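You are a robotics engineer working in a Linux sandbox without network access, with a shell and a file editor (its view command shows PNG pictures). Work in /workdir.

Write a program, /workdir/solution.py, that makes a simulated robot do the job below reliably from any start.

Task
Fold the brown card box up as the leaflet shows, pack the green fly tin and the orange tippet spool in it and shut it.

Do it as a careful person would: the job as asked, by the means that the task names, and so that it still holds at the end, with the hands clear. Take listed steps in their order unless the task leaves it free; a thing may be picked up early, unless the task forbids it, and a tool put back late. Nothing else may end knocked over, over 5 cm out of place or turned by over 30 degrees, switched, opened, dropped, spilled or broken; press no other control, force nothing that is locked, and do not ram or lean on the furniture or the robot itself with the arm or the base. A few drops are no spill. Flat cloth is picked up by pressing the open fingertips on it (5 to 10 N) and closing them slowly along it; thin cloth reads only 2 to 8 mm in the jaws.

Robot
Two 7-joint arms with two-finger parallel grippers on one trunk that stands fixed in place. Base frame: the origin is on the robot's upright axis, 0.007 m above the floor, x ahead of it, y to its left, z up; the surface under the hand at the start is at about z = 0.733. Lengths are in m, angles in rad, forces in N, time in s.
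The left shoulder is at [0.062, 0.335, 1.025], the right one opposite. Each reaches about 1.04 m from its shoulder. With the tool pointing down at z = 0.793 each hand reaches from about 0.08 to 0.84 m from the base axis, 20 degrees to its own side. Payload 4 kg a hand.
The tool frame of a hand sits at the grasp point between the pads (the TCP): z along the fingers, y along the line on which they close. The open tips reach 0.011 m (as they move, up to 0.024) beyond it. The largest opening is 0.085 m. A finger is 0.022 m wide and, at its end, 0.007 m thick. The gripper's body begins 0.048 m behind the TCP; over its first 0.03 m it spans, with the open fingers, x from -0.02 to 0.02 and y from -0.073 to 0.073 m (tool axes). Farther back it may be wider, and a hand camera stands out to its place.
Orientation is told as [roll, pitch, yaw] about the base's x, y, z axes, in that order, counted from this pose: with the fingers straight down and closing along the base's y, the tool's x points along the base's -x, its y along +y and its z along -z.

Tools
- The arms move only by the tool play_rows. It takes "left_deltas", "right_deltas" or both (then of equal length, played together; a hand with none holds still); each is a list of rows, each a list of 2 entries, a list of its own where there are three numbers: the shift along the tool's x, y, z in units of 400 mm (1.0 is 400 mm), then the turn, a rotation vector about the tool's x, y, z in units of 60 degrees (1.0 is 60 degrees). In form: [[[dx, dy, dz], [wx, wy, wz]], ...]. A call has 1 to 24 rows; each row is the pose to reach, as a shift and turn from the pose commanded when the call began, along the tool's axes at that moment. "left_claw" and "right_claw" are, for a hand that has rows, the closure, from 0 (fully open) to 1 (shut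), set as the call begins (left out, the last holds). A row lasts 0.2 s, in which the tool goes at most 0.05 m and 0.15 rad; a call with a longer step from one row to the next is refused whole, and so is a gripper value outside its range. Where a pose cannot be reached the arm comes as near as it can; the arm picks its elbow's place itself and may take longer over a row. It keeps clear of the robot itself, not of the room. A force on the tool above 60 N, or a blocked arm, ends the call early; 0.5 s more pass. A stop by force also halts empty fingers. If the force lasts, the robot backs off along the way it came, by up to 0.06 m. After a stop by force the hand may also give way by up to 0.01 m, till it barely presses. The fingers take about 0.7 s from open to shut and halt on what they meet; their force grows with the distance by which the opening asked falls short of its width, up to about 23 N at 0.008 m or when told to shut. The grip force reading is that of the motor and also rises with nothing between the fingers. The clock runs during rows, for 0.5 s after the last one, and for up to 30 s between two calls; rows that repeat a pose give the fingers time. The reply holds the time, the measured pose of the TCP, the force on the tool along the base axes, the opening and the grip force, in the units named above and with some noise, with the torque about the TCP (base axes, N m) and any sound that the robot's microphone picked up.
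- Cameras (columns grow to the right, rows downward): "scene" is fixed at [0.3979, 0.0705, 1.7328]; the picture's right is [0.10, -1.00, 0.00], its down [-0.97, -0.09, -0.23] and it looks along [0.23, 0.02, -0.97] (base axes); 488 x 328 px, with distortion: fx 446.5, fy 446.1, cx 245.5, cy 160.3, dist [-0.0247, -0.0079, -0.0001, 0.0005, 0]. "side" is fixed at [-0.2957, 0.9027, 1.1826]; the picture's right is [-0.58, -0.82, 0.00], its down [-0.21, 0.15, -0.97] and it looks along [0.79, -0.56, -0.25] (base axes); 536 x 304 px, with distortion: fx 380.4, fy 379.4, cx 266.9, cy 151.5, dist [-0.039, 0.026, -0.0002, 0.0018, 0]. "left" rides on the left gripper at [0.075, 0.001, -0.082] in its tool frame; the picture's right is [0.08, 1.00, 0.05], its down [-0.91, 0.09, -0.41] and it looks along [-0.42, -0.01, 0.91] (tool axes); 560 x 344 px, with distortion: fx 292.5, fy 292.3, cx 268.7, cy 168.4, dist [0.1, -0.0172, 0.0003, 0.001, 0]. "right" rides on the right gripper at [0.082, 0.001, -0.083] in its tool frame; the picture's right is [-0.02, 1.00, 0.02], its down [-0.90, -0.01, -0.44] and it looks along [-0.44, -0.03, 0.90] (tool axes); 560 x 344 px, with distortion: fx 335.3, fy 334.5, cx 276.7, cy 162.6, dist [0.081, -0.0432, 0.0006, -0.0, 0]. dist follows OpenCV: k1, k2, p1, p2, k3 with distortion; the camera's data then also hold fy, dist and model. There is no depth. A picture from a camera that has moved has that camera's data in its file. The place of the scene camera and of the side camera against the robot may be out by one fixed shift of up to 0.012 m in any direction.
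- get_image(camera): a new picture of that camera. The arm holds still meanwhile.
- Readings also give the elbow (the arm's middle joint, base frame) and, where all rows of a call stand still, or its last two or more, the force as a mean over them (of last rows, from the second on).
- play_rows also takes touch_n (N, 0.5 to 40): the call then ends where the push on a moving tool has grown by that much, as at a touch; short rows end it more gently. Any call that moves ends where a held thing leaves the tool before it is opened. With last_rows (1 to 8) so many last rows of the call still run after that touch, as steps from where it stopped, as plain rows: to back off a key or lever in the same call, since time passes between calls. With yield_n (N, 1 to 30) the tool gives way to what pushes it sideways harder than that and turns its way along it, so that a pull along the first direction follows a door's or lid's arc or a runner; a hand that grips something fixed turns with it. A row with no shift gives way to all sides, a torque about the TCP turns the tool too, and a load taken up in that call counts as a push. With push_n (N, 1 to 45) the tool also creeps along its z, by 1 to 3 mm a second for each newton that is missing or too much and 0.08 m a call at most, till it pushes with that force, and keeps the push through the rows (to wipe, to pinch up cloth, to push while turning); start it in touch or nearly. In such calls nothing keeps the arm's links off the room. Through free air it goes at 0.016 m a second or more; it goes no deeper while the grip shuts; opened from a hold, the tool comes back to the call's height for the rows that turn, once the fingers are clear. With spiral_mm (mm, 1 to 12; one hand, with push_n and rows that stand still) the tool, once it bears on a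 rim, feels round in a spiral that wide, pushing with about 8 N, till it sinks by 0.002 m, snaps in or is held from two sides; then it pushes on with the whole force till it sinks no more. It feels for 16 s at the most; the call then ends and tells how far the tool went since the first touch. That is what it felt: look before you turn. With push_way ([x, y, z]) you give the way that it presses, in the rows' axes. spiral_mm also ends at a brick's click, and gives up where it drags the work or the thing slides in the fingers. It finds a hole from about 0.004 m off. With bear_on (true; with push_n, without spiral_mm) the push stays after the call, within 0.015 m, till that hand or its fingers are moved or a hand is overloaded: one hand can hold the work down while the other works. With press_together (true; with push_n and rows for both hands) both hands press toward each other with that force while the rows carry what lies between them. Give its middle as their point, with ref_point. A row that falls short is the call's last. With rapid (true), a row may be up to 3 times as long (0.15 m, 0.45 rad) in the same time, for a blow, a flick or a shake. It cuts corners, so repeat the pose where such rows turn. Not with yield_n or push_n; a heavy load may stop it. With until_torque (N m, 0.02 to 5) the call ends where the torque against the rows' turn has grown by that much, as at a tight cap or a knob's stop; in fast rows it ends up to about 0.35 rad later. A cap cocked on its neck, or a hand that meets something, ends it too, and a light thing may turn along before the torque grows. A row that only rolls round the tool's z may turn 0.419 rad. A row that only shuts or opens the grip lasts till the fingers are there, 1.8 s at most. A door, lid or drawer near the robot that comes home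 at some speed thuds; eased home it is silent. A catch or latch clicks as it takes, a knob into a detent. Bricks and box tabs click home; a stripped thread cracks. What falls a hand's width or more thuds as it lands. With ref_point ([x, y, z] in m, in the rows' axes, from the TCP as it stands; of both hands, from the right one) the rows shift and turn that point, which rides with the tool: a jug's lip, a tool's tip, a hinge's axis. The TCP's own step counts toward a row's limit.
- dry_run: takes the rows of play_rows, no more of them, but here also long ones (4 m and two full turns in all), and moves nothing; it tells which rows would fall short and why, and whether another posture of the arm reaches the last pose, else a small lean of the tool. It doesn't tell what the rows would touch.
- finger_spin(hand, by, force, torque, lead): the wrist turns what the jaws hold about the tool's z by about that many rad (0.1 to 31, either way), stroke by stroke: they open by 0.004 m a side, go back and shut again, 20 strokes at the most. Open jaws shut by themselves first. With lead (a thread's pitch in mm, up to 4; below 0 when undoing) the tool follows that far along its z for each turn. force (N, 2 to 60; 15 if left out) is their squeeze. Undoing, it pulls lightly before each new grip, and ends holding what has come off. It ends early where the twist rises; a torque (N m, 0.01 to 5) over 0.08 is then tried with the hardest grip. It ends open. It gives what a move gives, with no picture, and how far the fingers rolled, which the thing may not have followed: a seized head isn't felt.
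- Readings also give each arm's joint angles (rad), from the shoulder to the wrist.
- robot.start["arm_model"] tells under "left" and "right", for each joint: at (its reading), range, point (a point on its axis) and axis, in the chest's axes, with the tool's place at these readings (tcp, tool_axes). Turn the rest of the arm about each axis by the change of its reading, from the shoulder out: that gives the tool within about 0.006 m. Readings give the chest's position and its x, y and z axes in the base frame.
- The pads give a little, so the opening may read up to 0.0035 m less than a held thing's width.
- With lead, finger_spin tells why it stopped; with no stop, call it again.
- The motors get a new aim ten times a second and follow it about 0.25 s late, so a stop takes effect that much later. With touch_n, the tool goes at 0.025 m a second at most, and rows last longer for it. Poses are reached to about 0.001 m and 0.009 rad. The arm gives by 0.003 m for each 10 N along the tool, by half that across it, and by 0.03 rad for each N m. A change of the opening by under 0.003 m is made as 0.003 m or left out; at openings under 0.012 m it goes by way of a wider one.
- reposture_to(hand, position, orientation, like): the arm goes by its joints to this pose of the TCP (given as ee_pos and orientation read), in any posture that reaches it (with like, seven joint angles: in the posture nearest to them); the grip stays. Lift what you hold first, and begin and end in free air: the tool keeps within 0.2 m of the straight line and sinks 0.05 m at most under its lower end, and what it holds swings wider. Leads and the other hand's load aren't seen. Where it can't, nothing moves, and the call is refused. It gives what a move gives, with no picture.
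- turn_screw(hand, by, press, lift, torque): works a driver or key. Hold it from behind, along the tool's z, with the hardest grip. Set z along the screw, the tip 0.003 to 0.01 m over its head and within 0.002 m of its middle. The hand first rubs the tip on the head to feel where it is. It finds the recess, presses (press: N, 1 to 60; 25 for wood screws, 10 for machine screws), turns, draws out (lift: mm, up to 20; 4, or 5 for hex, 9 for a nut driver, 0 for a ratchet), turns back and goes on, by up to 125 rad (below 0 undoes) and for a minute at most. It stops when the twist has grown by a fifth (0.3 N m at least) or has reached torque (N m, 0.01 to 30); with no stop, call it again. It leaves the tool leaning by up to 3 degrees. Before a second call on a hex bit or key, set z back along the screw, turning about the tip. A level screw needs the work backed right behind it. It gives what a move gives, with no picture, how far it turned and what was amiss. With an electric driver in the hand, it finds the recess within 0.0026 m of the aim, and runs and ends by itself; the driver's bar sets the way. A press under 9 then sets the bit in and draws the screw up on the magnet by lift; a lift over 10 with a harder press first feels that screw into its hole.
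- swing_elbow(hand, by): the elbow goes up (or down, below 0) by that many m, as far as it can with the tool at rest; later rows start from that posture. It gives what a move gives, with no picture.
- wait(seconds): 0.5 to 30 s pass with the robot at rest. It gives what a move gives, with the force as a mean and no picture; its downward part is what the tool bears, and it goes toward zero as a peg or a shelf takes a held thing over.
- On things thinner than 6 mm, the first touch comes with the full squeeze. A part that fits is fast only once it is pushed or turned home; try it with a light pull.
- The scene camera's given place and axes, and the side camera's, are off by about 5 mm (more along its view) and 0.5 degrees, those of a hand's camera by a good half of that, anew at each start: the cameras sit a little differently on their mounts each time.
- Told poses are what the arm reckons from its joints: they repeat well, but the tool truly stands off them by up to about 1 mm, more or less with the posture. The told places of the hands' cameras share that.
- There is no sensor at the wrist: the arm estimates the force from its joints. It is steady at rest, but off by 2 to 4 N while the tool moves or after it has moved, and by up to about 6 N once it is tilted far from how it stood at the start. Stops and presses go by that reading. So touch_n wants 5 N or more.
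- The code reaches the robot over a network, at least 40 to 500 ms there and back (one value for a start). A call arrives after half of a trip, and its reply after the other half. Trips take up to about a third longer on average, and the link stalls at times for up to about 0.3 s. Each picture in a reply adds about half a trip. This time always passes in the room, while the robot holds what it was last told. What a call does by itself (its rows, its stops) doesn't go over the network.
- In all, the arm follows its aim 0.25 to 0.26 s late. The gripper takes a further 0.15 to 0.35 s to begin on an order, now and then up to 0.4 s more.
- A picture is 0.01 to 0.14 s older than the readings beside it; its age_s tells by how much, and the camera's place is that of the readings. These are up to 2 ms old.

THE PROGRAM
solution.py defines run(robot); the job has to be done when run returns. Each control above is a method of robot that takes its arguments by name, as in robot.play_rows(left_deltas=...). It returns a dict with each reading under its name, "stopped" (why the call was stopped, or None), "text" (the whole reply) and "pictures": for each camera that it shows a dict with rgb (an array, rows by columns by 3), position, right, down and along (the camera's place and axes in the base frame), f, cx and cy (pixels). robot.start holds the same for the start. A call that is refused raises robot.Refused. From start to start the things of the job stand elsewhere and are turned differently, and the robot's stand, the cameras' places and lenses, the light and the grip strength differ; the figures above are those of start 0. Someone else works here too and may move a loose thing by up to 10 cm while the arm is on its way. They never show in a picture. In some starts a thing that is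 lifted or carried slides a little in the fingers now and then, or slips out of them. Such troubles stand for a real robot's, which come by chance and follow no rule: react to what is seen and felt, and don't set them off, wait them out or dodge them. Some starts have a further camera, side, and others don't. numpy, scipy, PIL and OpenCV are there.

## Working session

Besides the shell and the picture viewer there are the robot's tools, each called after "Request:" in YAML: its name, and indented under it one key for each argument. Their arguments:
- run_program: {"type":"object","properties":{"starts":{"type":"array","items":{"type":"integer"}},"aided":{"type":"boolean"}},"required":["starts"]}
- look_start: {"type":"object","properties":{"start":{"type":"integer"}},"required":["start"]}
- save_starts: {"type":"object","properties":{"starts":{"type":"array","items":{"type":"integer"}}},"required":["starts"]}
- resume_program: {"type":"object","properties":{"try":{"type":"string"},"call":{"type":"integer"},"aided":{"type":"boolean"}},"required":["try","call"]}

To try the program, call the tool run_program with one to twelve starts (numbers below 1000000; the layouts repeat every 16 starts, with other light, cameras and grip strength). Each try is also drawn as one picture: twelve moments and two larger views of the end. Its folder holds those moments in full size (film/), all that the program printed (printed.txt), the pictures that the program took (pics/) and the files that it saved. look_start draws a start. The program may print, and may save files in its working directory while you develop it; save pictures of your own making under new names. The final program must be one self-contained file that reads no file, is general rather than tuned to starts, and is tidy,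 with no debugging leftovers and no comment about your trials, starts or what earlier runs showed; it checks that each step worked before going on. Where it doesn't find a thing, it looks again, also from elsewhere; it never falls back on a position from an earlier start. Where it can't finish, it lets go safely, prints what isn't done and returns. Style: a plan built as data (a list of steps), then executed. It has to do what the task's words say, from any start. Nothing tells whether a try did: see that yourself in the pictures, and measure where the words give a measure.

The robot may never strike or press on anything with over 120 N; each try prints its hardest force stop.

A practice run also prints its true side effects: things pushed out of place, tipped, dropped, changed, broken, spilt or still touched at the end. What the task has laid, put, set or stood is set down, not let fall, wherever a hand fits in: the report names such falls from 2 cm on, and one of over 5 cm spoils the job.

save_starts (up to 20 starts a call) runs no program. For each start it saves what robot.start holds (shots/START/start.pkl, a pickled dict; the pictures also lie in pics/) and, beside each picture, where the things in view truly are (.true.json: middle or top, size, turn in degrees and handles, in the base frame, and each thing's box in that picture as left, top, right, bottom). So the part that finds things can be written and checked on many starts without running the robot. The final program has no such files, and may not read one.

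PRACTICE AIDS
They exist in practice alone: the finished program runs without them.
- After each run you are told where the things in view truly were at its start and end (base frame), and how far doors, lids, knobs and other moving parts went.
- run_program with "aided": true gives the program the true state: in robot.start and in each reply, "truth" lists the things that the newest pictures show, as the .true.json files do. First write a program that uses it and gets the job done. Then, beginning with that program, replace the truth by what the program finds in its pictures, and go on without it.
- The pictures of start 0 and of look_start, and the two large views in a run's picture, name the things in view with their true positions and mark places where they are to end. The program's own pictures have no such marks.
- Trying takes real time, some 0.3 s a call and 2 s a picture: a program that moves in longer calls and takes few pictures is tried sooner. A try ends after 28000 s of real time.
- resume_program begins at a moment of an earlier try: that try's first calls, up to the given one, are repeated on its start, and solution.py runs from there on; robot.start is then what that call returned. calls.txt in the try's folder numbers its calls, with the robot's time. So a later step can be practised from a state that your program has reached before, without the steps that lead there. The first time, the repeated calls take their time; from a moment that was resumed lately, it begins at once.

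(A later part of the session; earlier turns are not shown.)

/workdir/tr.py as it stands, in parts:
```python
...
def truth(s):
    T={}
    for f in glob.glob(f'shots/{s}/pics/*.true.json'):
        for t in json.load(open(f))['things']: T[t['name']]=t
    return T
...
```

```bash
cd /workdir; cat > tr2.py <<'E'
from tr import *
from collections import defaultdict
A=defaultdict(list)
for s in range(16):
    T=truth(s);b=T['brown card box']
    c=np.array(b['centre'][:2]);y=np.radians(b['yaw'])
    if 'brown card box lid flap' in T:
        ax=np.array(T['brown card box lid flap']['centre'][:2])-c;ax/=np.linalg.norm(ax)
    else: ax=np.array([-np.sin(y),np.cos(y)])
    R=np.array([[ax[1],-ax[0]],ax])
    print(s,np.degrees(np.arctan2(R[0,1],R[0,0])),b['yaw'],len(T))
    for k,t in sorted(T.items()):
        if 'pivot' in t:
            f=lambda p:R@(np.array(p[:2])-c)*1000
            A[k[15:]].append(np.r_[f(t['centre']),f(t['pivot']),f(t['handles'][0]) if 'handles' in t else [0,0],t['now'],(t['pivot'][2]-b['foot_top_z'][0])*1000,(t['centre'][2]-b['foot_top_z'][0])*1000])
        elif s in(1,15): print(t)
np.set_printoptions(suppress=True,linewidth=200,precision=1)
for k,v in sorted(A.items()):
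    print(k.ljust(20),len(v),np.mean(v,0),np.std(v,0))
E
python3 tr2.py; cat shots/1/pics/000_scene.true.json
```

```text
0 -154.51772982584782 -155.0 16
1 4.635463426902646 5.0 16
{'name': 'brown card box', 'centre': [0.538, 0.149, 0.746], 'size': [0.183, 0.128, 0.003], 'yaw': 5.0, 'tilt': 0, 'foot_top_z': [0.744, 0.747], 'box': [-12, 6, 174, 188]}
{'name': 'brown card box inside', 'top': [0.538, 0.15, 0.747], 'size': [0.156, 0.091], 'yaw': 5.0}
{'name': 'green fly tin', 'centre': [0.669, 0.453, 0.753], 'size': [0.084, 0.052, 0.017], 'yaw': -81.0, 'tilt': 0, 'foot_top_z': [0.745, 0.762], 'box': [322, 178, 391, 226]}
{'name': 'orange tippet spool', 'centre': [0.671, -0.252, 0.752], 'size': [0.055, 0.055, 0.015], 'yaw': -86.0, 'tilt': 0, 'foot_top_z': [0.744, 0.759]}
2 147.1056560267595 147.0 16
3 174.02567671351937 174.0 16
4 176.0244463273965 176.0 16
5 157.38013505195957 157.0 16
6 -167.0 -167.0 6
7 173.61125252036405 174.0 16
8 156.59833668778137 157.0 16
9 -166.23049473311087 -166.0 16
10 175.8043503082194 176.0 16
11 164.1454535676217 164.0 16
12 163.23744553816726 163.0 16
13 158.07572627128164 158.0 16
14 -164.0 -164.0 14
15 128.59090175753 128.0 16
{'name': 'box leaflet', 'centre': [0.897, -0.233, 0.877], 'size': [0.42, 0.193, 0.265], 'yaw': -97.0, 'tilt': 0, 'foot_top_z': [0.744, 1.01]}
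{'name': 'brown card box', 'centre': [0.599, -0.155, 0.746], 'size': [0.183, 0.128, 0.003], 'yaw': 128.0, 'tilt': 0, 'foot_top_z': [0.744, 0.747]}
{'name': 'brown card box inside', 'top': [0.598, -0.156, 0.747], 'size': [0.156, 0.091], 'yaw': 128.0}
{'name': 'green fly tin', 'centre': [0.783, 0.121, 0.752], 'size': [0.078, 0.049, 0.015], 'yaw': -67.0, 'tilt': 0, 'foot_top_z': [0.744, 0.759], 'box': [-21, 240, 3, 274]}
{'name': 'orange tippet spool', 'centre': [0.7, -0.493, 0.753], 'size': [0.05, 0.05, 0.017], 'yaw': -88.0, 'tilt': 0, 'foot_top_z': [0.744, 0.761]}
back wall            15 [-0.2 91.6 -0.  63.8  0.   0.   0.   1.5  1.5] [0.3 0.4 0.4 0.4 0.  0.  0.  0.5 0.5]
front wall           14 [ -0.1 -92.   -0.1 -64.3   0.    0.    0.    1.4   1.4] [0.5 0.3 0.5 0.4 0.  0.  0.  0.5 0.5]
inner wall           14 [  -0.  -153.3   -0.1 -126.2   -0.1 -172.4    0.     1.4    1.4] [0.5 0.4 0.5 0.3 0.5 0.3 0.  0.5 0.5]
left back ear        13 [-119.    90.  -119.8   60.7 -108.3  112.6    0.     1.5    1.5] [0.3 0.4 0.3 0.4 0.2 0.3 0.  0.5 0.5]
left front ear       6 [-119.2  -90.4 -119.8  -60.8 -108.2 -112.9    0.     1.7    1.7] [0.6 0.6 0.3 0.4 0.5 0.4 0.  0.5 0.5]
left lid wing        13 [-107.3  181.   -87.   178.1 -125.9  194.7    0.     1.5    1.5] [0.3 0.4 0.3 0.3 0.4 0.5 0.  0.5 0.5]
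left side            6 [-119.2   -0.1  -91.5   -0.2    0.     0.     0.     1.3    1.3] [0.6 0.2 0.4 0.4 0.  0.  0.  0.5 0.5]
lid                  14 [ -0.  178.1  -0.1 119.    0.    0.    0.    1.5   1.5] [0.5 0.4 0.3 0.4 0.  0.  0.  0.5 0.5]
lid flap             14 [ -0.  259.9  -0.2 236.9   0.1 276.    0.    1.5   1.5] [0.  0.4 0.3 0.4 0.4 0.4 0.  0.5 0.5]
right back ear       14 [119.   90.  119.6  60.4 114.6 112.3   0.    1.5   1.5] [0.3 0.4 0.3 0.5 0.3 0.4 0.  0.5 0.5]
right front ear      13 [ 118.9  -90.2  119.7  -60.8  114.7 -112.8    0.     1.4    1.4] [0.4 0.4 0.4 0.5 0.5 0.3 0.  0.5 0.5]
right lid wing       13 [107.  181.   86.8 178.2 125.9 194.5   0.    1.5   1.5] [0.3 0.4 0.3 0.4 0.2 0.4 0.  0.5 0.5]
right side           13 [119.1  -0.2  91.4  -0.3   0.    0.    0.    1.5   1.5] [0.3 0.4 0.5 0.4 0.  0.  0.  0.5 0.5]
wall top             14 [  -0.1 -122.9   -0.2 -119.3    0.     0.     0.     1.4    1.4] [0.3 0.3 0.4 0.5 0.  0.  0.  0.5 0.5]
{"time_s": 0.0, "things": [{"name": "brown card box", "centre": [0.538, 0.149, 0.746], "size": [0.183, 0.128, 0.003], "yaw": 5.0, "tilt": 0, "foot_top_z": [0.744, 0.747], "box": [160, 158, 219, 238]}, {"name": "green fly tin", "centre": [0.669, 0.453, 0.753], "size": [0.084, 0.052, 0.017], "yaw": -81.0, "tilt": 0, "foot_top_z": [0.745, 0.762], "box": [50, 131, 83, 154]}, {"name": "brown card box inside", "top": [0.538, 0.15, 0.747], "size": [0.156, 0.091], "yaw": 5.0}, {"name": "orange tippet spool", "centre": [0.671, -0.252, 0.752], "size": [0.055, 0.055, 0.015], "yaw": -86.0, "tilt": 0, "foot_top_z": [0.744, 0.759], "box": [342, 130, 366, 153]}, {"name": "brown card box lid", "centre": [0.524, 0.326, 0.746], "moves": "turns", "axis": [1.0, 0.08, 0.0], "pivot": [0.528, 0.267, 0.746], "now": -0.0, "shut_open": [90.0, 0.0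], "box": [88, 165, 140, 244]}, {"name": "brown card box lid flap", "centre": [0.517, 0.408, 0.746], "handles": [[0.516, 0.424, 0.746]], "moves": "turns", "axis": [1.0, 0.08, 0.0], "pivot": [0.519, 0.385, 0.746], "now": -0.0, "shut_open": [90.0, 0.0], "box": [68, 176, 89, 241]}, {"name": "brown card box right lid wing", "centre": [0.63, 0.338, 0.746], "handles": [[0.648, 0.353, 0.746]], "moves": "turns", "axis": [0.08, -1.0, 0.0], "pivot": [0.61, 0.333, 0.746], "now": 0.0, "shut_open": [90.0, 0.0], "box": [92, 149, 135, 170]}, {"name": "brown card box back wall", "centre": [0.53, 0.24, 0.746], "moves": "turns", "axis": [1.0, 0.08, 0.0], "pivot": [0.533, 0.212, 0.746], "now": -0.0, "shut_open": [90.0, 0.0], "box": [137, 162, 164, 240]}, {"name": "brown card box left lid wing", "centre": [0.417, 0.321, 0.746], "handles": [[0.397, 0.333, 0.746]], "moves": "turns", "axis": [-0.08, 1.0, 0.0], "pivot": [0.437, 0.319, 0.746], "now": 0.0, "shut_open": [90.0, 0.0], "box": [91, 238, 137, 263]}, {"name": "brown card box right back ear", "centre": [0.649, 0.248, 0.746], "handles": [[0.643, 0.27, 0.746]], "moves": "turns", "axis": [1.0, 0.08, 0.0], "pivot": [0.652, 0.219, 0.746], "now": 0.0, "shut_open": [90.0, 0.0], "box": [137, 142, 162, 163]}, {"name": "brown card box left back ear", "centre": [0.412, 0.229, 0.746], "handles": [[0.421, 0.252, 0.746]], "moves": "turns", "axis": [1.0, 0.08, 0.0], "pivot": [0.414, 0.2, 0.746], "now": 0.0, "shut_open": [90.0, 0.0], "box": [139, 239, 166, 263]}, {"name": "brown card box left front ear", "centre": [0.426, 0.049, 0.746], "handles": [[0.439, 0.028, 0.746]], "moves": "turns", "axis": [-1.0, -0.08, 0.0], "pivot": [0.423, 0.079, 0.746], "now": -0.0, "shut_open": [90.0, 0.0], "box": [218, 232, 245, 256]}, {"name": "brown card box right side",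 "centre": [0.657, 0.158, 0.746], "moves": "turns", "axis": [0.08, -1.0, 0.0], "pivot": [0.629, 0.156, 0.746], "now": -0.0, "shut_open": [90.0, 0.0], "box": [160, 137, 213, 162]}, {"name": "brown card box left side", "centre": [0.419, 0.139, 0.746], "moves": "turns", "axis": [-0.08, 1.0, 0.0], "pivot": [0.447, 0.141, 0.746], "now": -0.0, "shut_open": [90.0, 0.0], "box": [165, 233, 220, 262]}, {"name": "brown card box inner wall", "centre": [0.55, -0.004, 0.746], "handles": [[0.551, -0.023, 0.746]], "moves": "turns", "axis": [-1.0, -0.08, 0.0], "pivot": [0.548, 0.023, 0.746], "now": 0.0, "shut_open": [90.0, 0.0], "box": [239, 156, 268, 229]}, {"name": "brown card box wall top", "centre": [0.548, 0.026, 0.746], "moves": "turns", "axis": [-1.0, -0.08, 0.0], "pivot": [0.547, 0.03, 0.746], "now": -0.0, "shut_open": [90.0, 0.0], "box": [236, 156, 246, 230]}]}
```

Request:
look_start:
  start: 1

```text
clock: 0.0
left_ee_pos: [0.5335, 0.3571, 0.999]
left_orientation: [-0.002, 0.002, 0.0]
left_contact_force: [0.0, 0.0, 0.0]
left_moment: [0.0, 0.0, 0.0]
left_gripper_width: 0.0853
left_grasp_force: 0.1
left_joint angles: [0.532, 0.555, 0.979, 1.482, -0.464, 1.353, -2.663]
left_elbow: [0.2591, 0.2219, 1.38]
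right_ee_pos: [0.3734, -0.0458, 1.0574]
right_orientation: [-0.002, 0.0, 0.0]
right_contact_force: [0.0, 0.0, 0.0]
right_moment: [0.0, 0.0, 0.0]
right_gripper_width: 0.0853
right_grasp_force: 0.1
right_joint angles: [0.623, 0.284, -0.152, 1.491, 0.045, 1.372, 2.363]
right_elbow: [0.1581, -0.2658, 1.4291]
chest position: [-0.0, -0.0001, 1.0247]
chest axes: [[1.0, -0.0001, 0.0], [0.0001, 1.0, 0.0], [0.0, 0.0, 1.0]]
pictures: runs/002_start1/pics/000_scene.png, runs/002_start1/pics/000_right.png, runs/002_start1/pics/000_left.png, runs/002_start1/pics/000_side.png
```

```bash
cd /workdir; cat > lib0.py <<'E'
import numpy as np, cv2, pickle, time
from scipy.spatial.transform import Rotation as Rot, Slerp
R0=np.diag([-1.,1.,-1.])
def rpy2R(o): return Rot.from_euler('xyz',o).as_matrix()@R0
def R2rpy(R): return Rot.from_matrix(R@R0.T).as_euler('xyz')
def unit(v): v=np.asarray(v,float); return v/np.linalg.norm(v)
def frame(z,x):
    z=unit(z); x=np.asarray(x,float); x=unit(x-z*(x@z)); return np.column_stack([x,np.cross(z,x),z])
class Bot:
    def __init__(s,robot):
        s.r=robot; s.last=robot.start; s.cmd={}
        for h in('left','right'): s.sync(h)
    def meas(s,h): return np.array(s.last[h+'_ee_pos']),rpy2R(s.last[h+'_orientation'])
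    def sync(s,h): s.cmd[h]=s.meas(h)
    def play(s,paths,claw=None,**kw):
        n=max(len(p) for p in paths.values())
        paths={h:list(p)+[p[-1]]*(n-len(p)) for h,p in paths.items()}
        for i in range(0,n,24):
            a=dict(kw)
            for h,p in paths.items():
                p0,Ra=s.cmd[h]
                a[h+'_deltas']=[[list(map(float,Ra.T@(q-p0)/0.4)),list(map(float,Rot.from_matrix(Ra.T@Rq).as_rotvec()/(np.pi/3)))] for q,Rq in p[i:i+24]]
                if claw and h in claw and i==0: a[h+'_claw']=float(claw[h])
            s.last=s.r.play_rows(**a)
            for h,p in paths.items():
                s.cmd[h]=p[i:i+24][-1]
            if s.last['stopped']:
                for h in paths: s.sync(h)
                return s.last
        return s.last
    def line(s,a,b,step=0.045,turn=0.14):
        rv=Rot.from_matrix(a[1].T@b[1]).as_rotvec()
        n=int(max(1,np.ceil(np.linalg.norm(b[0]-a[0])/step),np.ceil(np.linalg.norm(rv)/turn)))
        return [(a[0]+(b[0]-a[0])*k/n,a[1]@Rot.from_rotvec(rv*k/n).as_matrix()) for k in range(1,n+1)]
    def move(s,h,p=None,R=None,claw=None,step=0.045,**kw):
        p=s.cmd[h][0] if p is None else np.array(p,float); R=s.cmd[h][1] if R is None else R
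        return s.play({h:s.line(s.cmd[h],(p,R),step)},claw=None if claw is None else {h:claw},**kw)
    def pic(s,c):
        r=s.r.get_image(camera=c); s.lastpic=r; return r['pictures'][c]
E
cat > e1.py <<'E'
def run(robot):
    b=Bot(robot)
    print([a for a in dir(robot) if not a.startswith('_')])
    b.move('left',[0.45,0.55,1.0])
    # leaflet
    for p in ([0.70,0.10,1.02],[0.78,0.17,0.96],[0.78,0.0,0.96]):
        r=b.move('right',p,rpy2R([0,-0.5,0]))
        print(r['text'])
        b.pic('right')
    print(b.lastpic.keys(), b.lastpic['text'])
    for p in ([0.52,0.07,1.0],[0.55,0.25,0.86],[0.58,0.12,0.86],[0.65,-0.03,0.86]):
        r=b.move('right',p,rpy2R([0,0.4,0.43]))
        print(r['text'])
        b.pic('right')
    # look at other gripper
    b.move('right',[0.5,-0.1,0.95],frame([0,1,-0.45],[0,0,1]))
    b.move('left',[0.5,0.2,0.85],rpy2R([0,0,0]))
    b.pic('right')
    b.move('left',[0.5,0.2,0.85],rpy2R([0,0,-1.57]))
    b.pic('right')
    b.move('left',claw=0.5)
    b.pic('right')
    r=b.move('left',claw=1)
    print(r['text'])
    b.pic('right')
    b.pic('side');b.pic('scene');b.pic('left')
E
cat lib0.py e1.py > solution.py
```

```text
(no output)
```

Request:
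run_program:
  starts: [0]
  aided: true

```text
start 0: the program ran to its end; ended at 33 s after 27 calls; force stops 0; side effects: none; picture: runs/003_start0/film.png
truly, at the start (base frame, m): brown card box middle [0.609, 0.14, 0.734], turned -155.0 degrees; green fly tin middle [0.649, 0.463, 0.741], turned 33.0 degrees; brown card box inside top [0.61, 0.138, 0.736], turned -155.0 degrees; orange tippet spool middle [0.712, -0.156, 0.741], turned -63.0 degrees; brown card box right lid wing middle [0.59, -0.07, 0.734], turned to 0.0 degrees (shut 90.0, open 0.0); brown card box right back ear middle [0.54, 0.007, 0.734], turned to 0.0 degrees (shut 90.0, open 0.0); brown card box inner wall middle [0.543, 0.278, 0.734], turned to -0.0 degrees (shut 90.0, open 0.0); brown card box wall top middle [0.556, 0.251, 0.734], turned to -0.0 degrees (shut 90.0, open 0.0); brown card box lid middle [0.685, -0.021, 0.734], turned to -0.0 degrees (shut 90.0, open 0.0); brown card box lid flap middle [0.721, -0.095, 0.734], turned to -0.0 degrees (shut 90.0, open 0.0); brown card box left front ear middle [0.678, 0.272, 0.734], turned to -0.0 degrees (shut 90.0, open 0.0); brown card box front wall middle [0.569, 0.223, 0.734], turned to -0.0 degrees (shut 90.0, open 0.0); brown card box right side middle [0.501, 0.089, 0.734], turned to -0.0 degrees (shut 90.0, open 0.0); brown card box back wall middle [0.648, 0.057, 0.734], turned to -0.0 degrees (shut 90.0, open 0.0); brown card box left side middle [0.716, 0.191, 0.734], turned to -0.0 degrees (shut 90.0, open 0.0); brown card box right front ear middle [0.463, 0.17, 0.734], turned to -0.0 degrees (shut 90.0, open 0.0)
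truly, at the end (base frame, m): brown card box middle [0.609, 0.14, 0.734], turned -155.0 degrees; green fly tin middle [0.649, 0.463, 0.741], turned 33.0 degrees; brown card box inside top [0.61, 0.138, 0.736], turned -155.0 degrees; orange tippet spool middle [0.712, -0.156, 0.741], turned -63.0 degrees; brown card box right front ear middle [0.463, 0.17, 0.734], turned to -0.0 degrees (shut 90.0, open 0.0); brown card box front wall middle [0.569, 0.223, 0.734], turned to -0.0 degrees (shut 90.0, open 0.0); brown card box wall top middle [0.556, 0.251, 0.734], turned to -0.0 degrees (shut 90.0, open 0.0); brown card box inner wall middle [0.543, 0.278, 0.734], turned to -0.0 degrees (shut 90.0, open 0.0); brown card box right side middle [0.501, 0.089, 0.734], turned to -0.0 degrees (shut 90.0, open 0.0); brown card box left front ear middle [0.678, 0.272, 0.734], turned to -0.0 degrees (shut 90.0, open 0.0); brown card box right back ear middle [0.54, 0.007, 0.734], turned to 0.0 degrees (shut 90.0, open 0.0); brown card box back wall middle [0.648, 0.057, 0.734], turned to -0.0 degrees (shut 90.0, open 0.0); brown card box left side middle [0.716, 0.191, 0.734], turned to -0.0 degrees (shut 90.0, open 0.0); brown card box left back ear middle [0.755, 0.11, 0.734], turned to 0.0 degrees (shut 90.0, open 0.0); brown card box right lid wing middle [0.59, -0.07, 0.734], turned to 0.0 degrees (shut 90.0, open 0.0); brown card box lid middle [0.685, -0.021, 0.734], turned to -0.0 degrees (shut 90.0, open 0.0)
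truly, parts that move: brown card box right lid wing turns from 90 (shut) to 0 (open) degrees: 0 at the start, 0 to 0 on the way, 0 at the end; brown card box right back ear turns from 90 (shut) to 0 (open) degrees: 0 at the start, 0 to 0 on the way, 0 at the end; brown card box inner wall turns from 90 (shut) to 0 (open) degrees: -0 at the start, -0 to -0 on the way, -0 at the end; brown card box wall top turns from 90 (shut) to 0 (open) degrees: -0 at the start, -0 to -0 on the way, -0 at the end; brown card box lid turns from 90 (shut) to 0 (open) degrees: -0 at the start, -0 to -0 on the way, -0 at the end; brown card box lid flap turns from 90 (shut) to 0 (open) degrees: -0 at the start, -0 to -0 on the way, -0 at the end; brown card box left front ear turns from 90 (shut) to 0 (open) degrees: -0 at the start, -0 to -0 on the way, -0 at the end; brown card box front wall turns from 90 (shut) to 0 (open) degrees: -0 at the start, -0 to -0 on the way, -0 at the end
0, 0.0, 1.0]]
clock: 16.2
left_ee_pos: [0.451, 0.5493, 0.9993]
left_orientation: [-0.002, 0.001, -0.002]
left_contact_force: [1.3, 0.5, -0.1]
left_moment: [-0.07, 0.06, -0.17]
left_gripper_width: 0.0851
left_grasp_force: 0.0
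left_joint angles: [0.056, 0.454, 0.859, 1.569, -0.354, 1.283, -2.286]
left_elbow: [0.2491, 0.327, 1.4011]
right_ee_pos: [0.5246, -0.0884, 1.0121]
right_orientation: [0.001, 0.295, 0.387]
right_contact_force: [0.4, 0.4, -1.5]
right_moment: [-0.09, 0.06, -0.03]
right_gripper_width: 0.0851
right_grasp_force: 0.1
right_joint angles: [0.447, 0.792, -0.047, 0.817, 0.005, 1.826, 3.046]
right_elbow: [0.3331, -0.2059, 1.32]
right joints allow a turn about the tool's z of: [6.283, 0.0]
chest position: [-0.0001, 0.0, 1.025]
chest axes: [[1.0, 0.0, 0.0], [0.0, 1.0, 0.0], [0.0, 0.0, 1.0]]
clock: 17.8
left_ee_pos: [0.4509, 0.5492, 0.9995]
left_orientation: [-0.002, 0.001, -0.002]
left_contact_force: [1.6, 0.6, 0.1]
left_moment: [-0.06, 0.13, -0.14]
left_gripper_width: 0.0851
left_grasp_force: 0.1
left_joint angles: [0.056, 0.454, 0.859, 1.571, -0.354, 1.283, -2.286]
left_elbow: [0.2491, 0.327, 1.4011]
right_ee_pos: [0.5891, -0.241, 1.0133]
right_orientation: [-0.002, 0.297, 0.386]
right_contact_force: [-0.2, 2.2, -1.6]
right_moment: [-0.29, 0.01, 0.04]
right_gripper_width: 0.0851
right_grasp_force: 0.1
right_joint angles: [-0.042, 0.935, -0.826, 0.719, 0.613, 1.953, 3.058]
right_elbow: [0.3951, -0.3521, 1.2781]
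right joints allow a turn about the tool's z of: [6.283, 0.0]
chest position: [-0.0001, -0.0001, 1.025]
chest axes: [[1.0, -0.0001, 0.0], [0.0001, 1.0, -0.0001], [0.0, 0.0001, 1.0]]
clock: 32.5
left_ee_pos: [0.5005, 0.1994, 0.8498]
left_orientation: [-0.002, 0.002, -1.572]
left_contact_force: [-1.5, 0.3, 0.5]
left_mean force: [-1.51, 0.2, 0.51]
left_moment: [0.04, -0.13, -0.22]
left_gripper_width: 0.0
left_grasp_force: 18.2
left_joint angles: [0.525, 0.599, 0.358, 1.756, -0.267, 0.838, -1.613]
left_elbow: [0.2689, 0.2149, 1.3711]
right_ee_pos: [0.4287, -0.3073, 1.0851]
right_orientation: [0.263, 1.178, -1.367]
right_contact_force: [2.1, 0.6, -1.5]
right_mean force: [2.07, 0.74, -1.47]
right_moment: [0.01, 0.07, 0.33]
right_gripper_width: 0.0851
right_grasp_force: 0.0
right_joint angles: [-1.227, 0.653, -0.892, 1.765, -0.641, 1.398, 2.21]
right_elbow: [0.1372, -0.57, 1.3619]
left joints allow a turn about the tool's z of: [5.934, -2.094]
chest position: [-0.0001, -0.0001, 1.025]
chest axes: [[1.0, 0.0, 0.0], [0.0, 1.0, 0.0], [0.0, 0.0, 1.0]]
```

```bash
cd /workdir; ls runs/003_start0 runs/003_start0/pics; cat runs/003_start0/calls.txt | cut -c1-200; head -c 5000 runs/003_start0/printed.txt
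```

```text
runs/003_start0:
calls.txt
film
film.png
pics
printed.txt
solution.py

runs/003_start0/pics:
000_left.json
000_left.png
000_right.json
000_right.png
000_scene.json
000_scene.png
000_side.json
000_side.png
003_right.json
003_right.png
006_right.json
006_right.png
008_right.json
008_right.png
011_right.json
011_right.png
013_right.json
013_right.png
015_right.json
015_right.png
017_right.json
017_right.png
021_right.json
021_right.png
024_right.json
024_right.png
026_right.json
026_right.png
028_right.json
028_right.png
029_side.json
029_side.png
030_scene.json
030_scene.png
031_left.json
031_left.png
1 2.4 s play_rows
2 4.3 s play_rows
3 4.5 s get_image
4 6.2 s play_rows
5 6.3 s get_image
6 9.1 s play_rows
7 9.2 s get_image
8 13.5 s play_rows
9 13.6 s get_image
10 14.8 s play_rows
11 14.9 s get_image
12 16.2 s play_rows
13 16.3 s get_image
14 17.8 s play_rows
15 17.9 s get_image
16 21.6 s play_rows
17 24.8 s play_rows
18 24.9 s get_image
19 28.7 s play_rows
20 28.8 s get_image
21 30.8 s play_rows
22 30.9 s get_image
23 32.5 s play_rows
24 32.6 s get_image
25 32.8 s get_image
26 33.2 s get_image
27 33.4 s get_image
['Refused', 'start']
clock: 4.3
left_ee_pos: [0.451, 0.5488, 0.9996]
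left_orientation: [0.0, 0.0, -0.002]
left_contact_force: [0.8, 0.2, -0.1]
left_moment: [-0.11, -0.03, -0.16]
left_gripper_width: 0.0851
left_grasp_force: 0.1
left_joint angles: [0.058, 0.452, 0.859, 1.571, -0.353, 1.281, -2.286]
left_elbow: [0.2491, 0.327, 1.4011]
right_ee_pos: [0.7005, 0.0991, 1.0197]
right_orientation: [-0.005, -0.492, -0.005]
right_contact_force: [0.4, -0.7, 0.8]
right_moment: [-0.1, 0.07, 0.05]
right_gripper_width: 0.0851
right_grasp_force: 0.0
right_joint angles: [0.616, 0.983, -0.429, 0.531, 0.726, 1.34, 2.279]
right_elbow: [0.3481, -0.134, 1.261]
right joints allow a turn about the tool's z of: [5.585, -0.873]
chest position: [-0.0001, -0.0002, 1.025]
chest axes: [[1.0, 0.0, 0.0], [0.0, 1.0, 0.0001], [0.0, -0.0001, 1.0]]
clock: 6.2
left_ee_pos: [0.451, 0.549, 0.9994]
left_orientation: [-0.002, 0.0, -0.002]
left_contact_force: [0.7, 0.7, -0.5]
left_moment: [-0.13, -0.04, -0.19]
left_gripper_width: 0.0851
left_grasp_force: 0.1
left_joint angles: [0.056, 0.454, 0.859, 1.569, -0.354, 1.283, -2.286]
left_elbow: [0.2491, 0.327, 1.4011]
right_ee_pos: [0.7326, 0.1274, 0.9945]
right_orientation: [0.001, -0.506, -0.003]
right_contact_force: [0.0, -0.3, 0.2]
right_moment: [-0.16, -0.13, -0.01]
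right_gripper_width: 0.0851
right_grasp_force: 0.1
right_joint angles: [0.714, 1.234, -0.405, 0.028, 0.73, 1.494, 2.452]
right_elbow: [0.363, -0.0751, 1.1671]
right hand out of reach, approached as far as the arm can: row 2 (row 2: joint 4 at its end (1 is at the shoulder); short by 0.032 m and 0.0 rad)
right joints allow a turn about the tool's z of: [5.411, -0.524]
chest position: [-0.0001, -0.0001, 1.025]
chest axes: [[1.0, 0.0, 0.0], [0.0, 1.0, 0.0], [0.0, 0.0, 1.0]]
clock: 9.1
left_ee_pos: [0.4509, 0.5493, 0.9995]
left_orientation: [-0.002, 0.0, -0.002]
left_contact_force: [0.7, 0.5, -0.3]
left_moment: [-0.06, -0.02, -0.18]
left_gripper_width: 0.0851
left_grasp_force: 0.1
left_joint angles: [0.056, 0.454, 0.859, 1.571, -0.354, 1.283, -2.286]
left_elbow: [0.2491, 0.327, 1.4011]
right_ee_pos: [0.7328, -0.0413, 0.9936]
right_orientation: [0.001, -0.506, -0.003]
right_contact_force: [0.8, -0.6, 0.6]
right_moment: [0.0, -0.01, 0.1]
right_gripper_width: 0.0851
right_grasp_force: 0.0
right_joint angles: [0.309, 0.806, -0.454, 1.007, 0.7, 1.023, 2.306]
right_elbow: [0.3487, -0.2441, 1.318]
right joints allow a turn about the tool's z of: [6.109, -0.873]
chest position: [-0.0001, -0.0001, 1.025]
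chest axes: [[1.0, 0.0, 0.0], [0.0, 1.0, 0.0], [0.0, 0.0, 1.0]]
dict_keys(['stopped', 'text', 'taken', 'truth', 'pictures']) taken
clock: 13.5
left_ee_pos: [0.4509, 0.5493, 0.9995]
left_orientation: [-0.002, 0.0, -0.002]
left_contact_force: [0.6, 0.8, -0.3]
left_moment: [-0.13, 0.01, -0.21]
left_gripper_width: 0.0851
left_grasp_force: 0.1
left_joint angles: [0.056, 0.454, 0.859, 1.571, -0.354, 1.283, -2.286]
left_elbow: [0.2491, 0.327, 1.4011]
right_ee_pos: [0.4933, 0.021, 1.0294]
right_orientation: [-0.009, 0.316, 0.393]
right_contact_force: [1.5, 0.3, -1.0]
right_moment: [-0.1, 0.15, -0.05]
right_gripper_width: 0.0851
right_grasp_force: 0.1
right_joint angles: [0.621, 0.949, -0.098, 0.456, -0.003, 2.044, 2.845]
right_elbow: [0.341, -0.136, 1.27]
right hand out of reach, approached as far as the arm can: row 8 (row 8: joint 6 at its end (1 is at the shoulder); short by 0.022 m and 0.087 rad)
right joints allow a turn about the tool's z of: [5.934, -0.175]
chest position: [-0.0001, -0.0001, 1.025]
chest axes: [[1.0, 0.0, 0.0], [0.0, 1.0, 0.0], [0.0, 0.0, 1.0]]
clock: 14.8
left_ee_pos: [0.4508, 0.5493, 0.9995]
left_orientation: [-0.002, 0.0, -0.002]
left_contact_force: [0.6, 0.8, -0.4]
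left_moment: [-0.13, 0.02, -0.2]
left_gripper_width: 0.0851
left_grasp_force: 0.0
left_joint angles: [0.056, 0.454, 0.859, 1.571, -0.354, 1.283, -2.286]
left_elbow: [0.2491, 0.327, 1.4011]
right_ee_pos: [0.5002, 0.0433, 1.0141]
right_orientation: [-0.005, 0.297, 0.386]
right_contact_force: [-1.5, -0.9, -0.6]
right_moment: [-0.02, -0.34, -0.07]
right_gripper_width: 0.0851
right_grasp_force: 0.0
right_joint angles: [0.668, 1.005, 0.04, 0.374, -0.115, 2.051, 2.848]
right_elbow: [0.3421, -0.1141, 1.2501]
right hand out of reach, approached as far as the arm can: row 1 (row 1: joint 6 at its end (1 is at the shoulder); short by 0.011 m and 0.017 rad)
right joints allow a turn about the tool's z of: [5.934, -0.175]
chest position: [-0.0001, -0.0001, 1.025]
chest axes: [[1.0, 0.0, 0.0], [0.0, 1.0, 0.0], [0.0, 0.0, 1.0]]
clock: 16.2
left_ee_pos: [0.451, 0.5493, 0.9993]
left_orientation: [-0.002, 0.001, -0.002]
left_contact_force: [1.3, 0.5, -0.1]
left_moment: [-0.07, 0.06, -0.17]
left_gripper_width: 0.0851
left_grasp_force: 0.0
left_joint angles: [0.056, 0.454, 0.859, 1.569, -0.354, 1.283, -2.286]
left_elbow: [0.2491, 0.327, 1.4011]
right_ee_pos: [0.5246, -0.0884, 1.0121]
right_orientation: [0.001, 0.295, 0.387]
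right_contact_force: [0.4, 0.4, -1.5]
right_moment: [-0.09, 0.06, 
```

View /workdir/runs/003_start0/film.png

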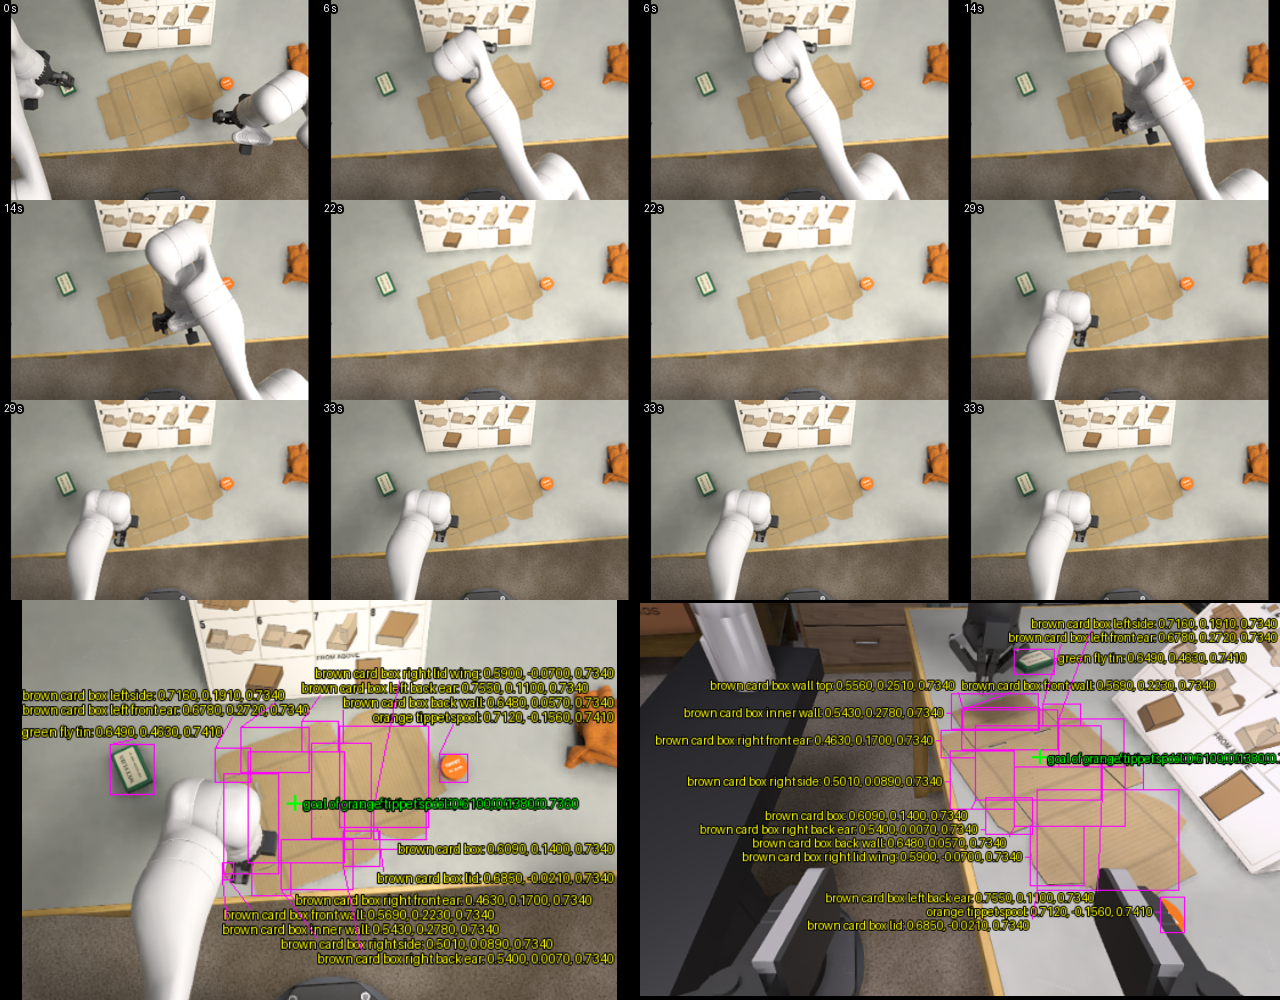

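```bash
cd /workdir; cat > mont.py <<'E'
import sys,cv2,numpy as np,os
# usage: mont.py out cols scale rot files...
out,cols,sc,rot=sys.argv[1],int(sys.argv[2]),float(sys.argv[3]),int(sys.argv[4])
ims=[]
for f in sys.argv[5:]:
    im=cv2.imread(f)
    if rot: im=im[::-1,::-1].copy()
    im=cv2.resize(im,None,fx=sc,fy=sc,interpolation=cv2.INTER_CUBIC if sc>1 else cv2.INTER_AREA)
    cv2.putText(im,os.path.basename(f)[:-4],(4,14),0,0.45,(0,0,255),1)
    ims.append(im)
H=max(i.shape[0] for i in ims);W=max(i.shape[1] for i in ims)
rows=(len(ims)+cols-1)//cols
o=np.zeros((H*rows,W*cols,3),np.uint8)
for k,i in enumerate(ims): o[k//cols*H:k//cols*H+i.shape[0],k%cols*W:k%cols*W+i.shape[1]]=i
cv2.imwrite(out,o)
E
python3 mont.py v/a.png 1 2.6 1 runs/003_start0/pics/00[36]_right.png
```

```text
(no output)
```

View /workdir/v/a.png

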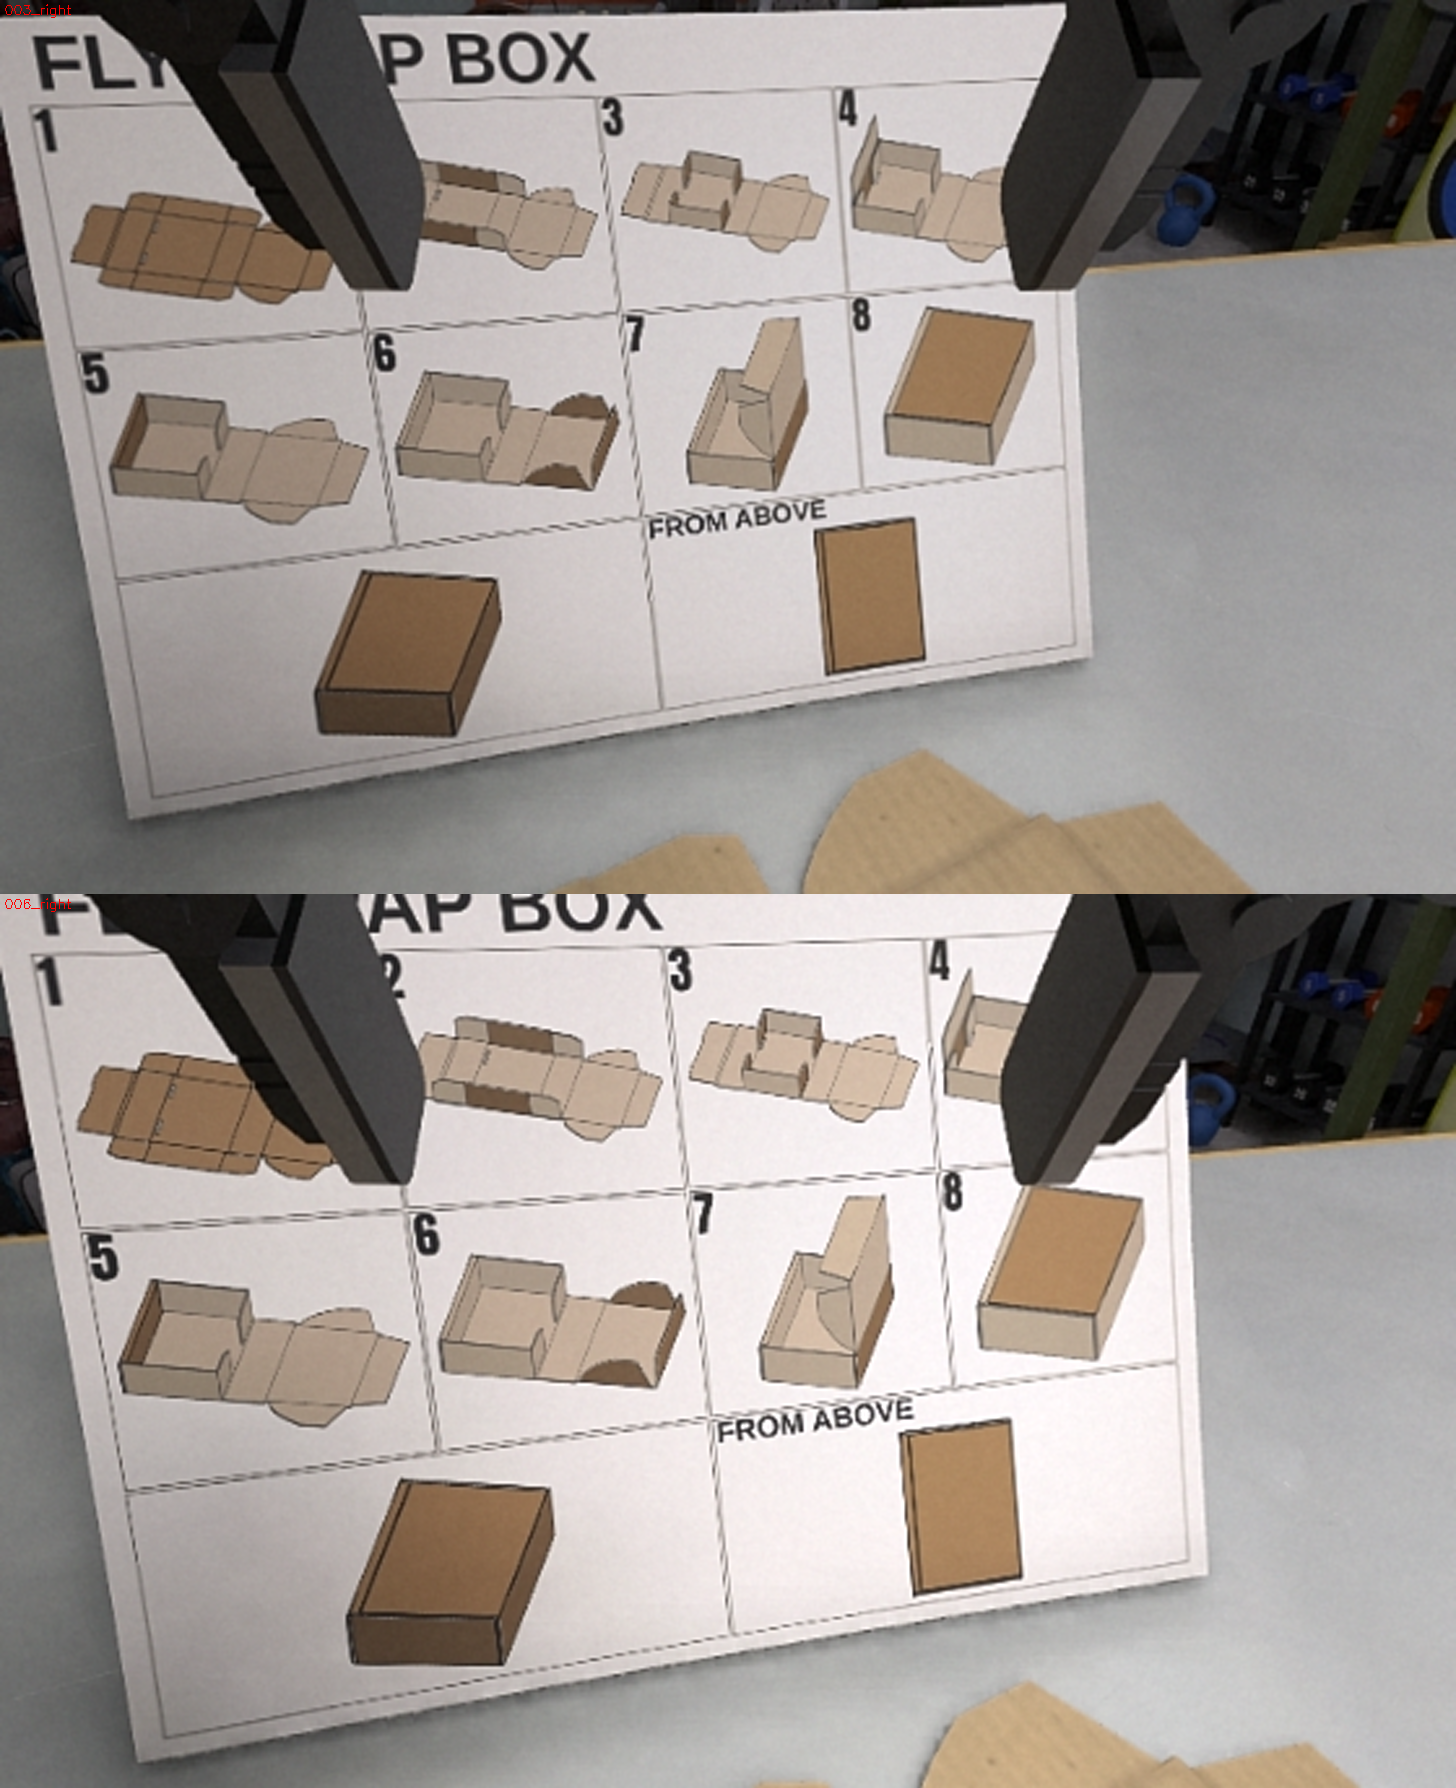

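```bash
cd /workdir; pip list 2>/dev/null | head -50; which gcc g++ cc; python3 mont.py v/a.png 3 1.1 0 runs/003_start0/pics/0{11,13,15}_right.png runs/003_start0/pics/0{21,28}_right.png runs/003_start0/pics/029_side.png
```

```text
which: no gcc in (/usr/local/sbin:/usr/local/bin:/usr/sbin:/usr/bin:/sbin:/bin)
which: no g++ in (/usr/local/sbin:/usr/local/bin:/usr/sbin:/usr/bin:/sbin:/bin)
which: no cc in (/usr/local/sbin:/usr/local/bin:/usr/sbin:/usr/bin:/sbin:/bin)
```

View /workdir/v/a.png

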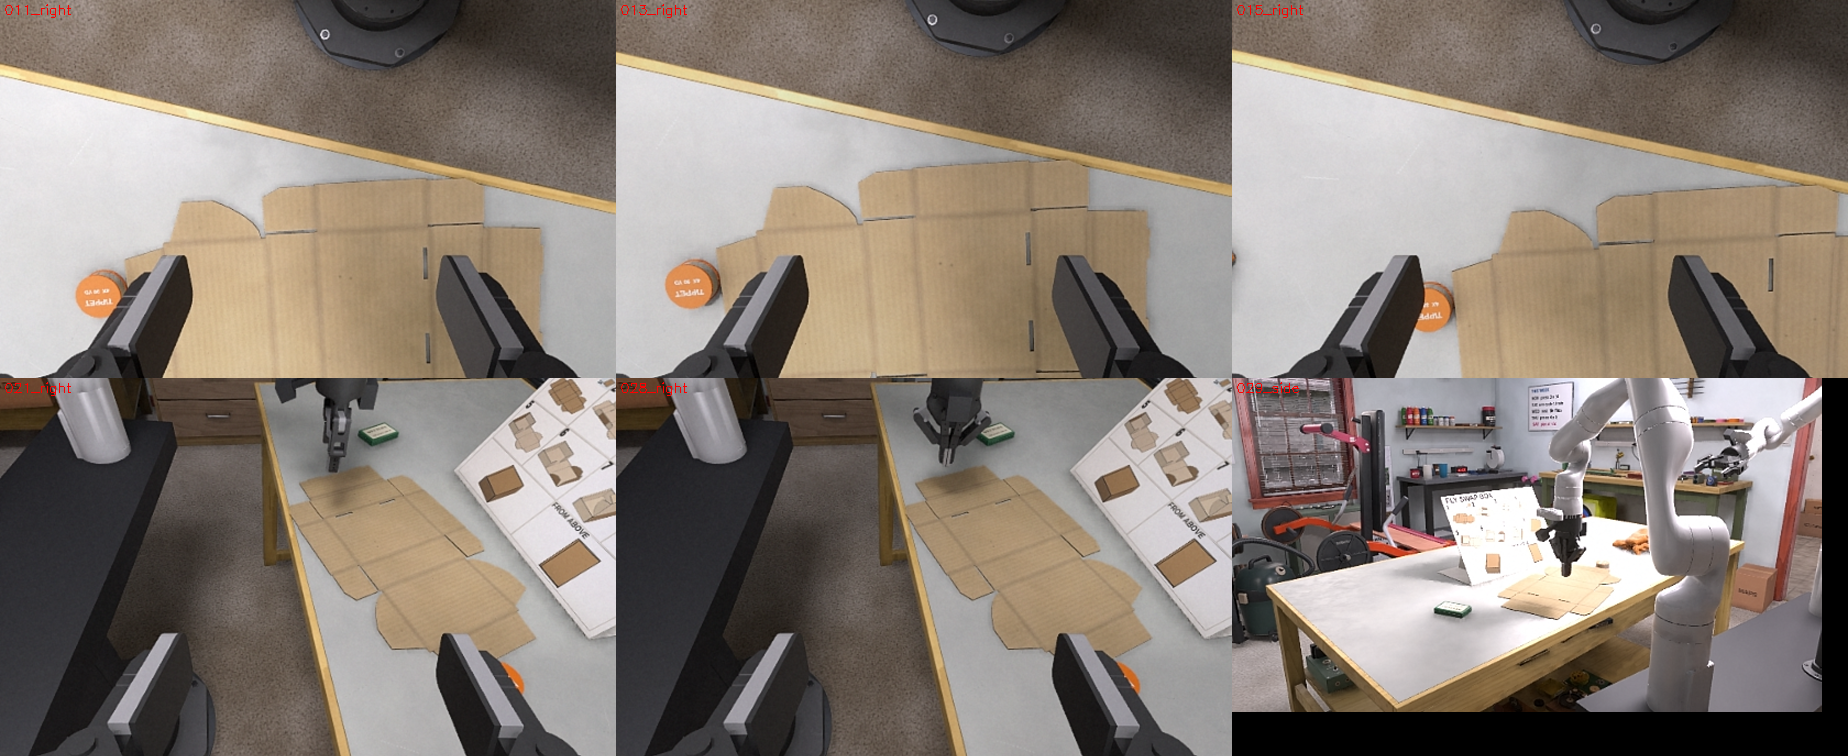

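```bash
cd /workdir; cat > e1.py <<'E'
def run(robot):
    b=Bot(robot)
    def mv(*a,**k):
        r=b.move(*a,**k)
        print(a[0],r[a[0]+'_ee_pos'],r[a[0]+'_joint angles'],r['stopped'],[l for l in r['text'].split('\n') if 'reach' in l or 'short' in l])
        return r
    P=[]
    def pic(c):
        p=b.pic(c); P.append((c,p,{k:v for k,v in b.last.items() if k not in('pictures','truth')}))
    mv('left',[0.45,0.55,1.0])
    c=np.array([0.609,0.14,0.733]);Rb=Rot.from_euler('z',-154.5,degrees=True).as_matrix()
    for x,y in ((110,230),(110,90),(-20,90),(-20,230)):
        mv('right',c+Rb@[x/1e3-0.06,y/1e3,0.12],rpy2R([0,0.0,0.445])); pic('right')
    mv('right',[0.45,-0.3,1.0],rpy2R([0,0,0]))
    for x,y in ((110,-100),(-20,-100)):
        mv('left',c+Rb@[x/1e3-0.06,y/1e3,0.12],rpy2R([0,0.0,0.445])); pic('left')
    mv('left',[0.5,0.3,0.86],rpy2R([0,0,0]))
    mv('right',[0.45,-0.2,1.0],rpy2R([0,0,1.57]))
    mv('right',[0.5,0.05,1.02],rpy2R([0,-1.12,1.57]))
    pic('right')
    mv('left',None,rpy2R([0,0,-0.785]));pic('right')
    mv('left',None,rpy2R([0,0,-1.571]));pic('right')
    mv('left',claw=0.5);pic('right')
    mv('left',claw=1);pic('right')
    mv('left',None,rpy2R([0,0,-2.356]));pic('right')
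    mv('left',None,rpy2R([0,0,-3.14]));pic('right')
    mv('left',None,rpy2R([0,0,-4.712]));pic('right')
    mv('left',[0.5,0.14,0.93]);pic('right')
    mv('left',claw=0.5);pic('right')
    mv('left',claw=0.0);pic('right')
    mv('left',None,rpy2R([0,0,-3.14]),claw=1);pic('right')
    pickle.dump(P,open('P.pkl','wb'))
E
cat lib0.py e1.py > solution.py
```

```text
(no output)
```

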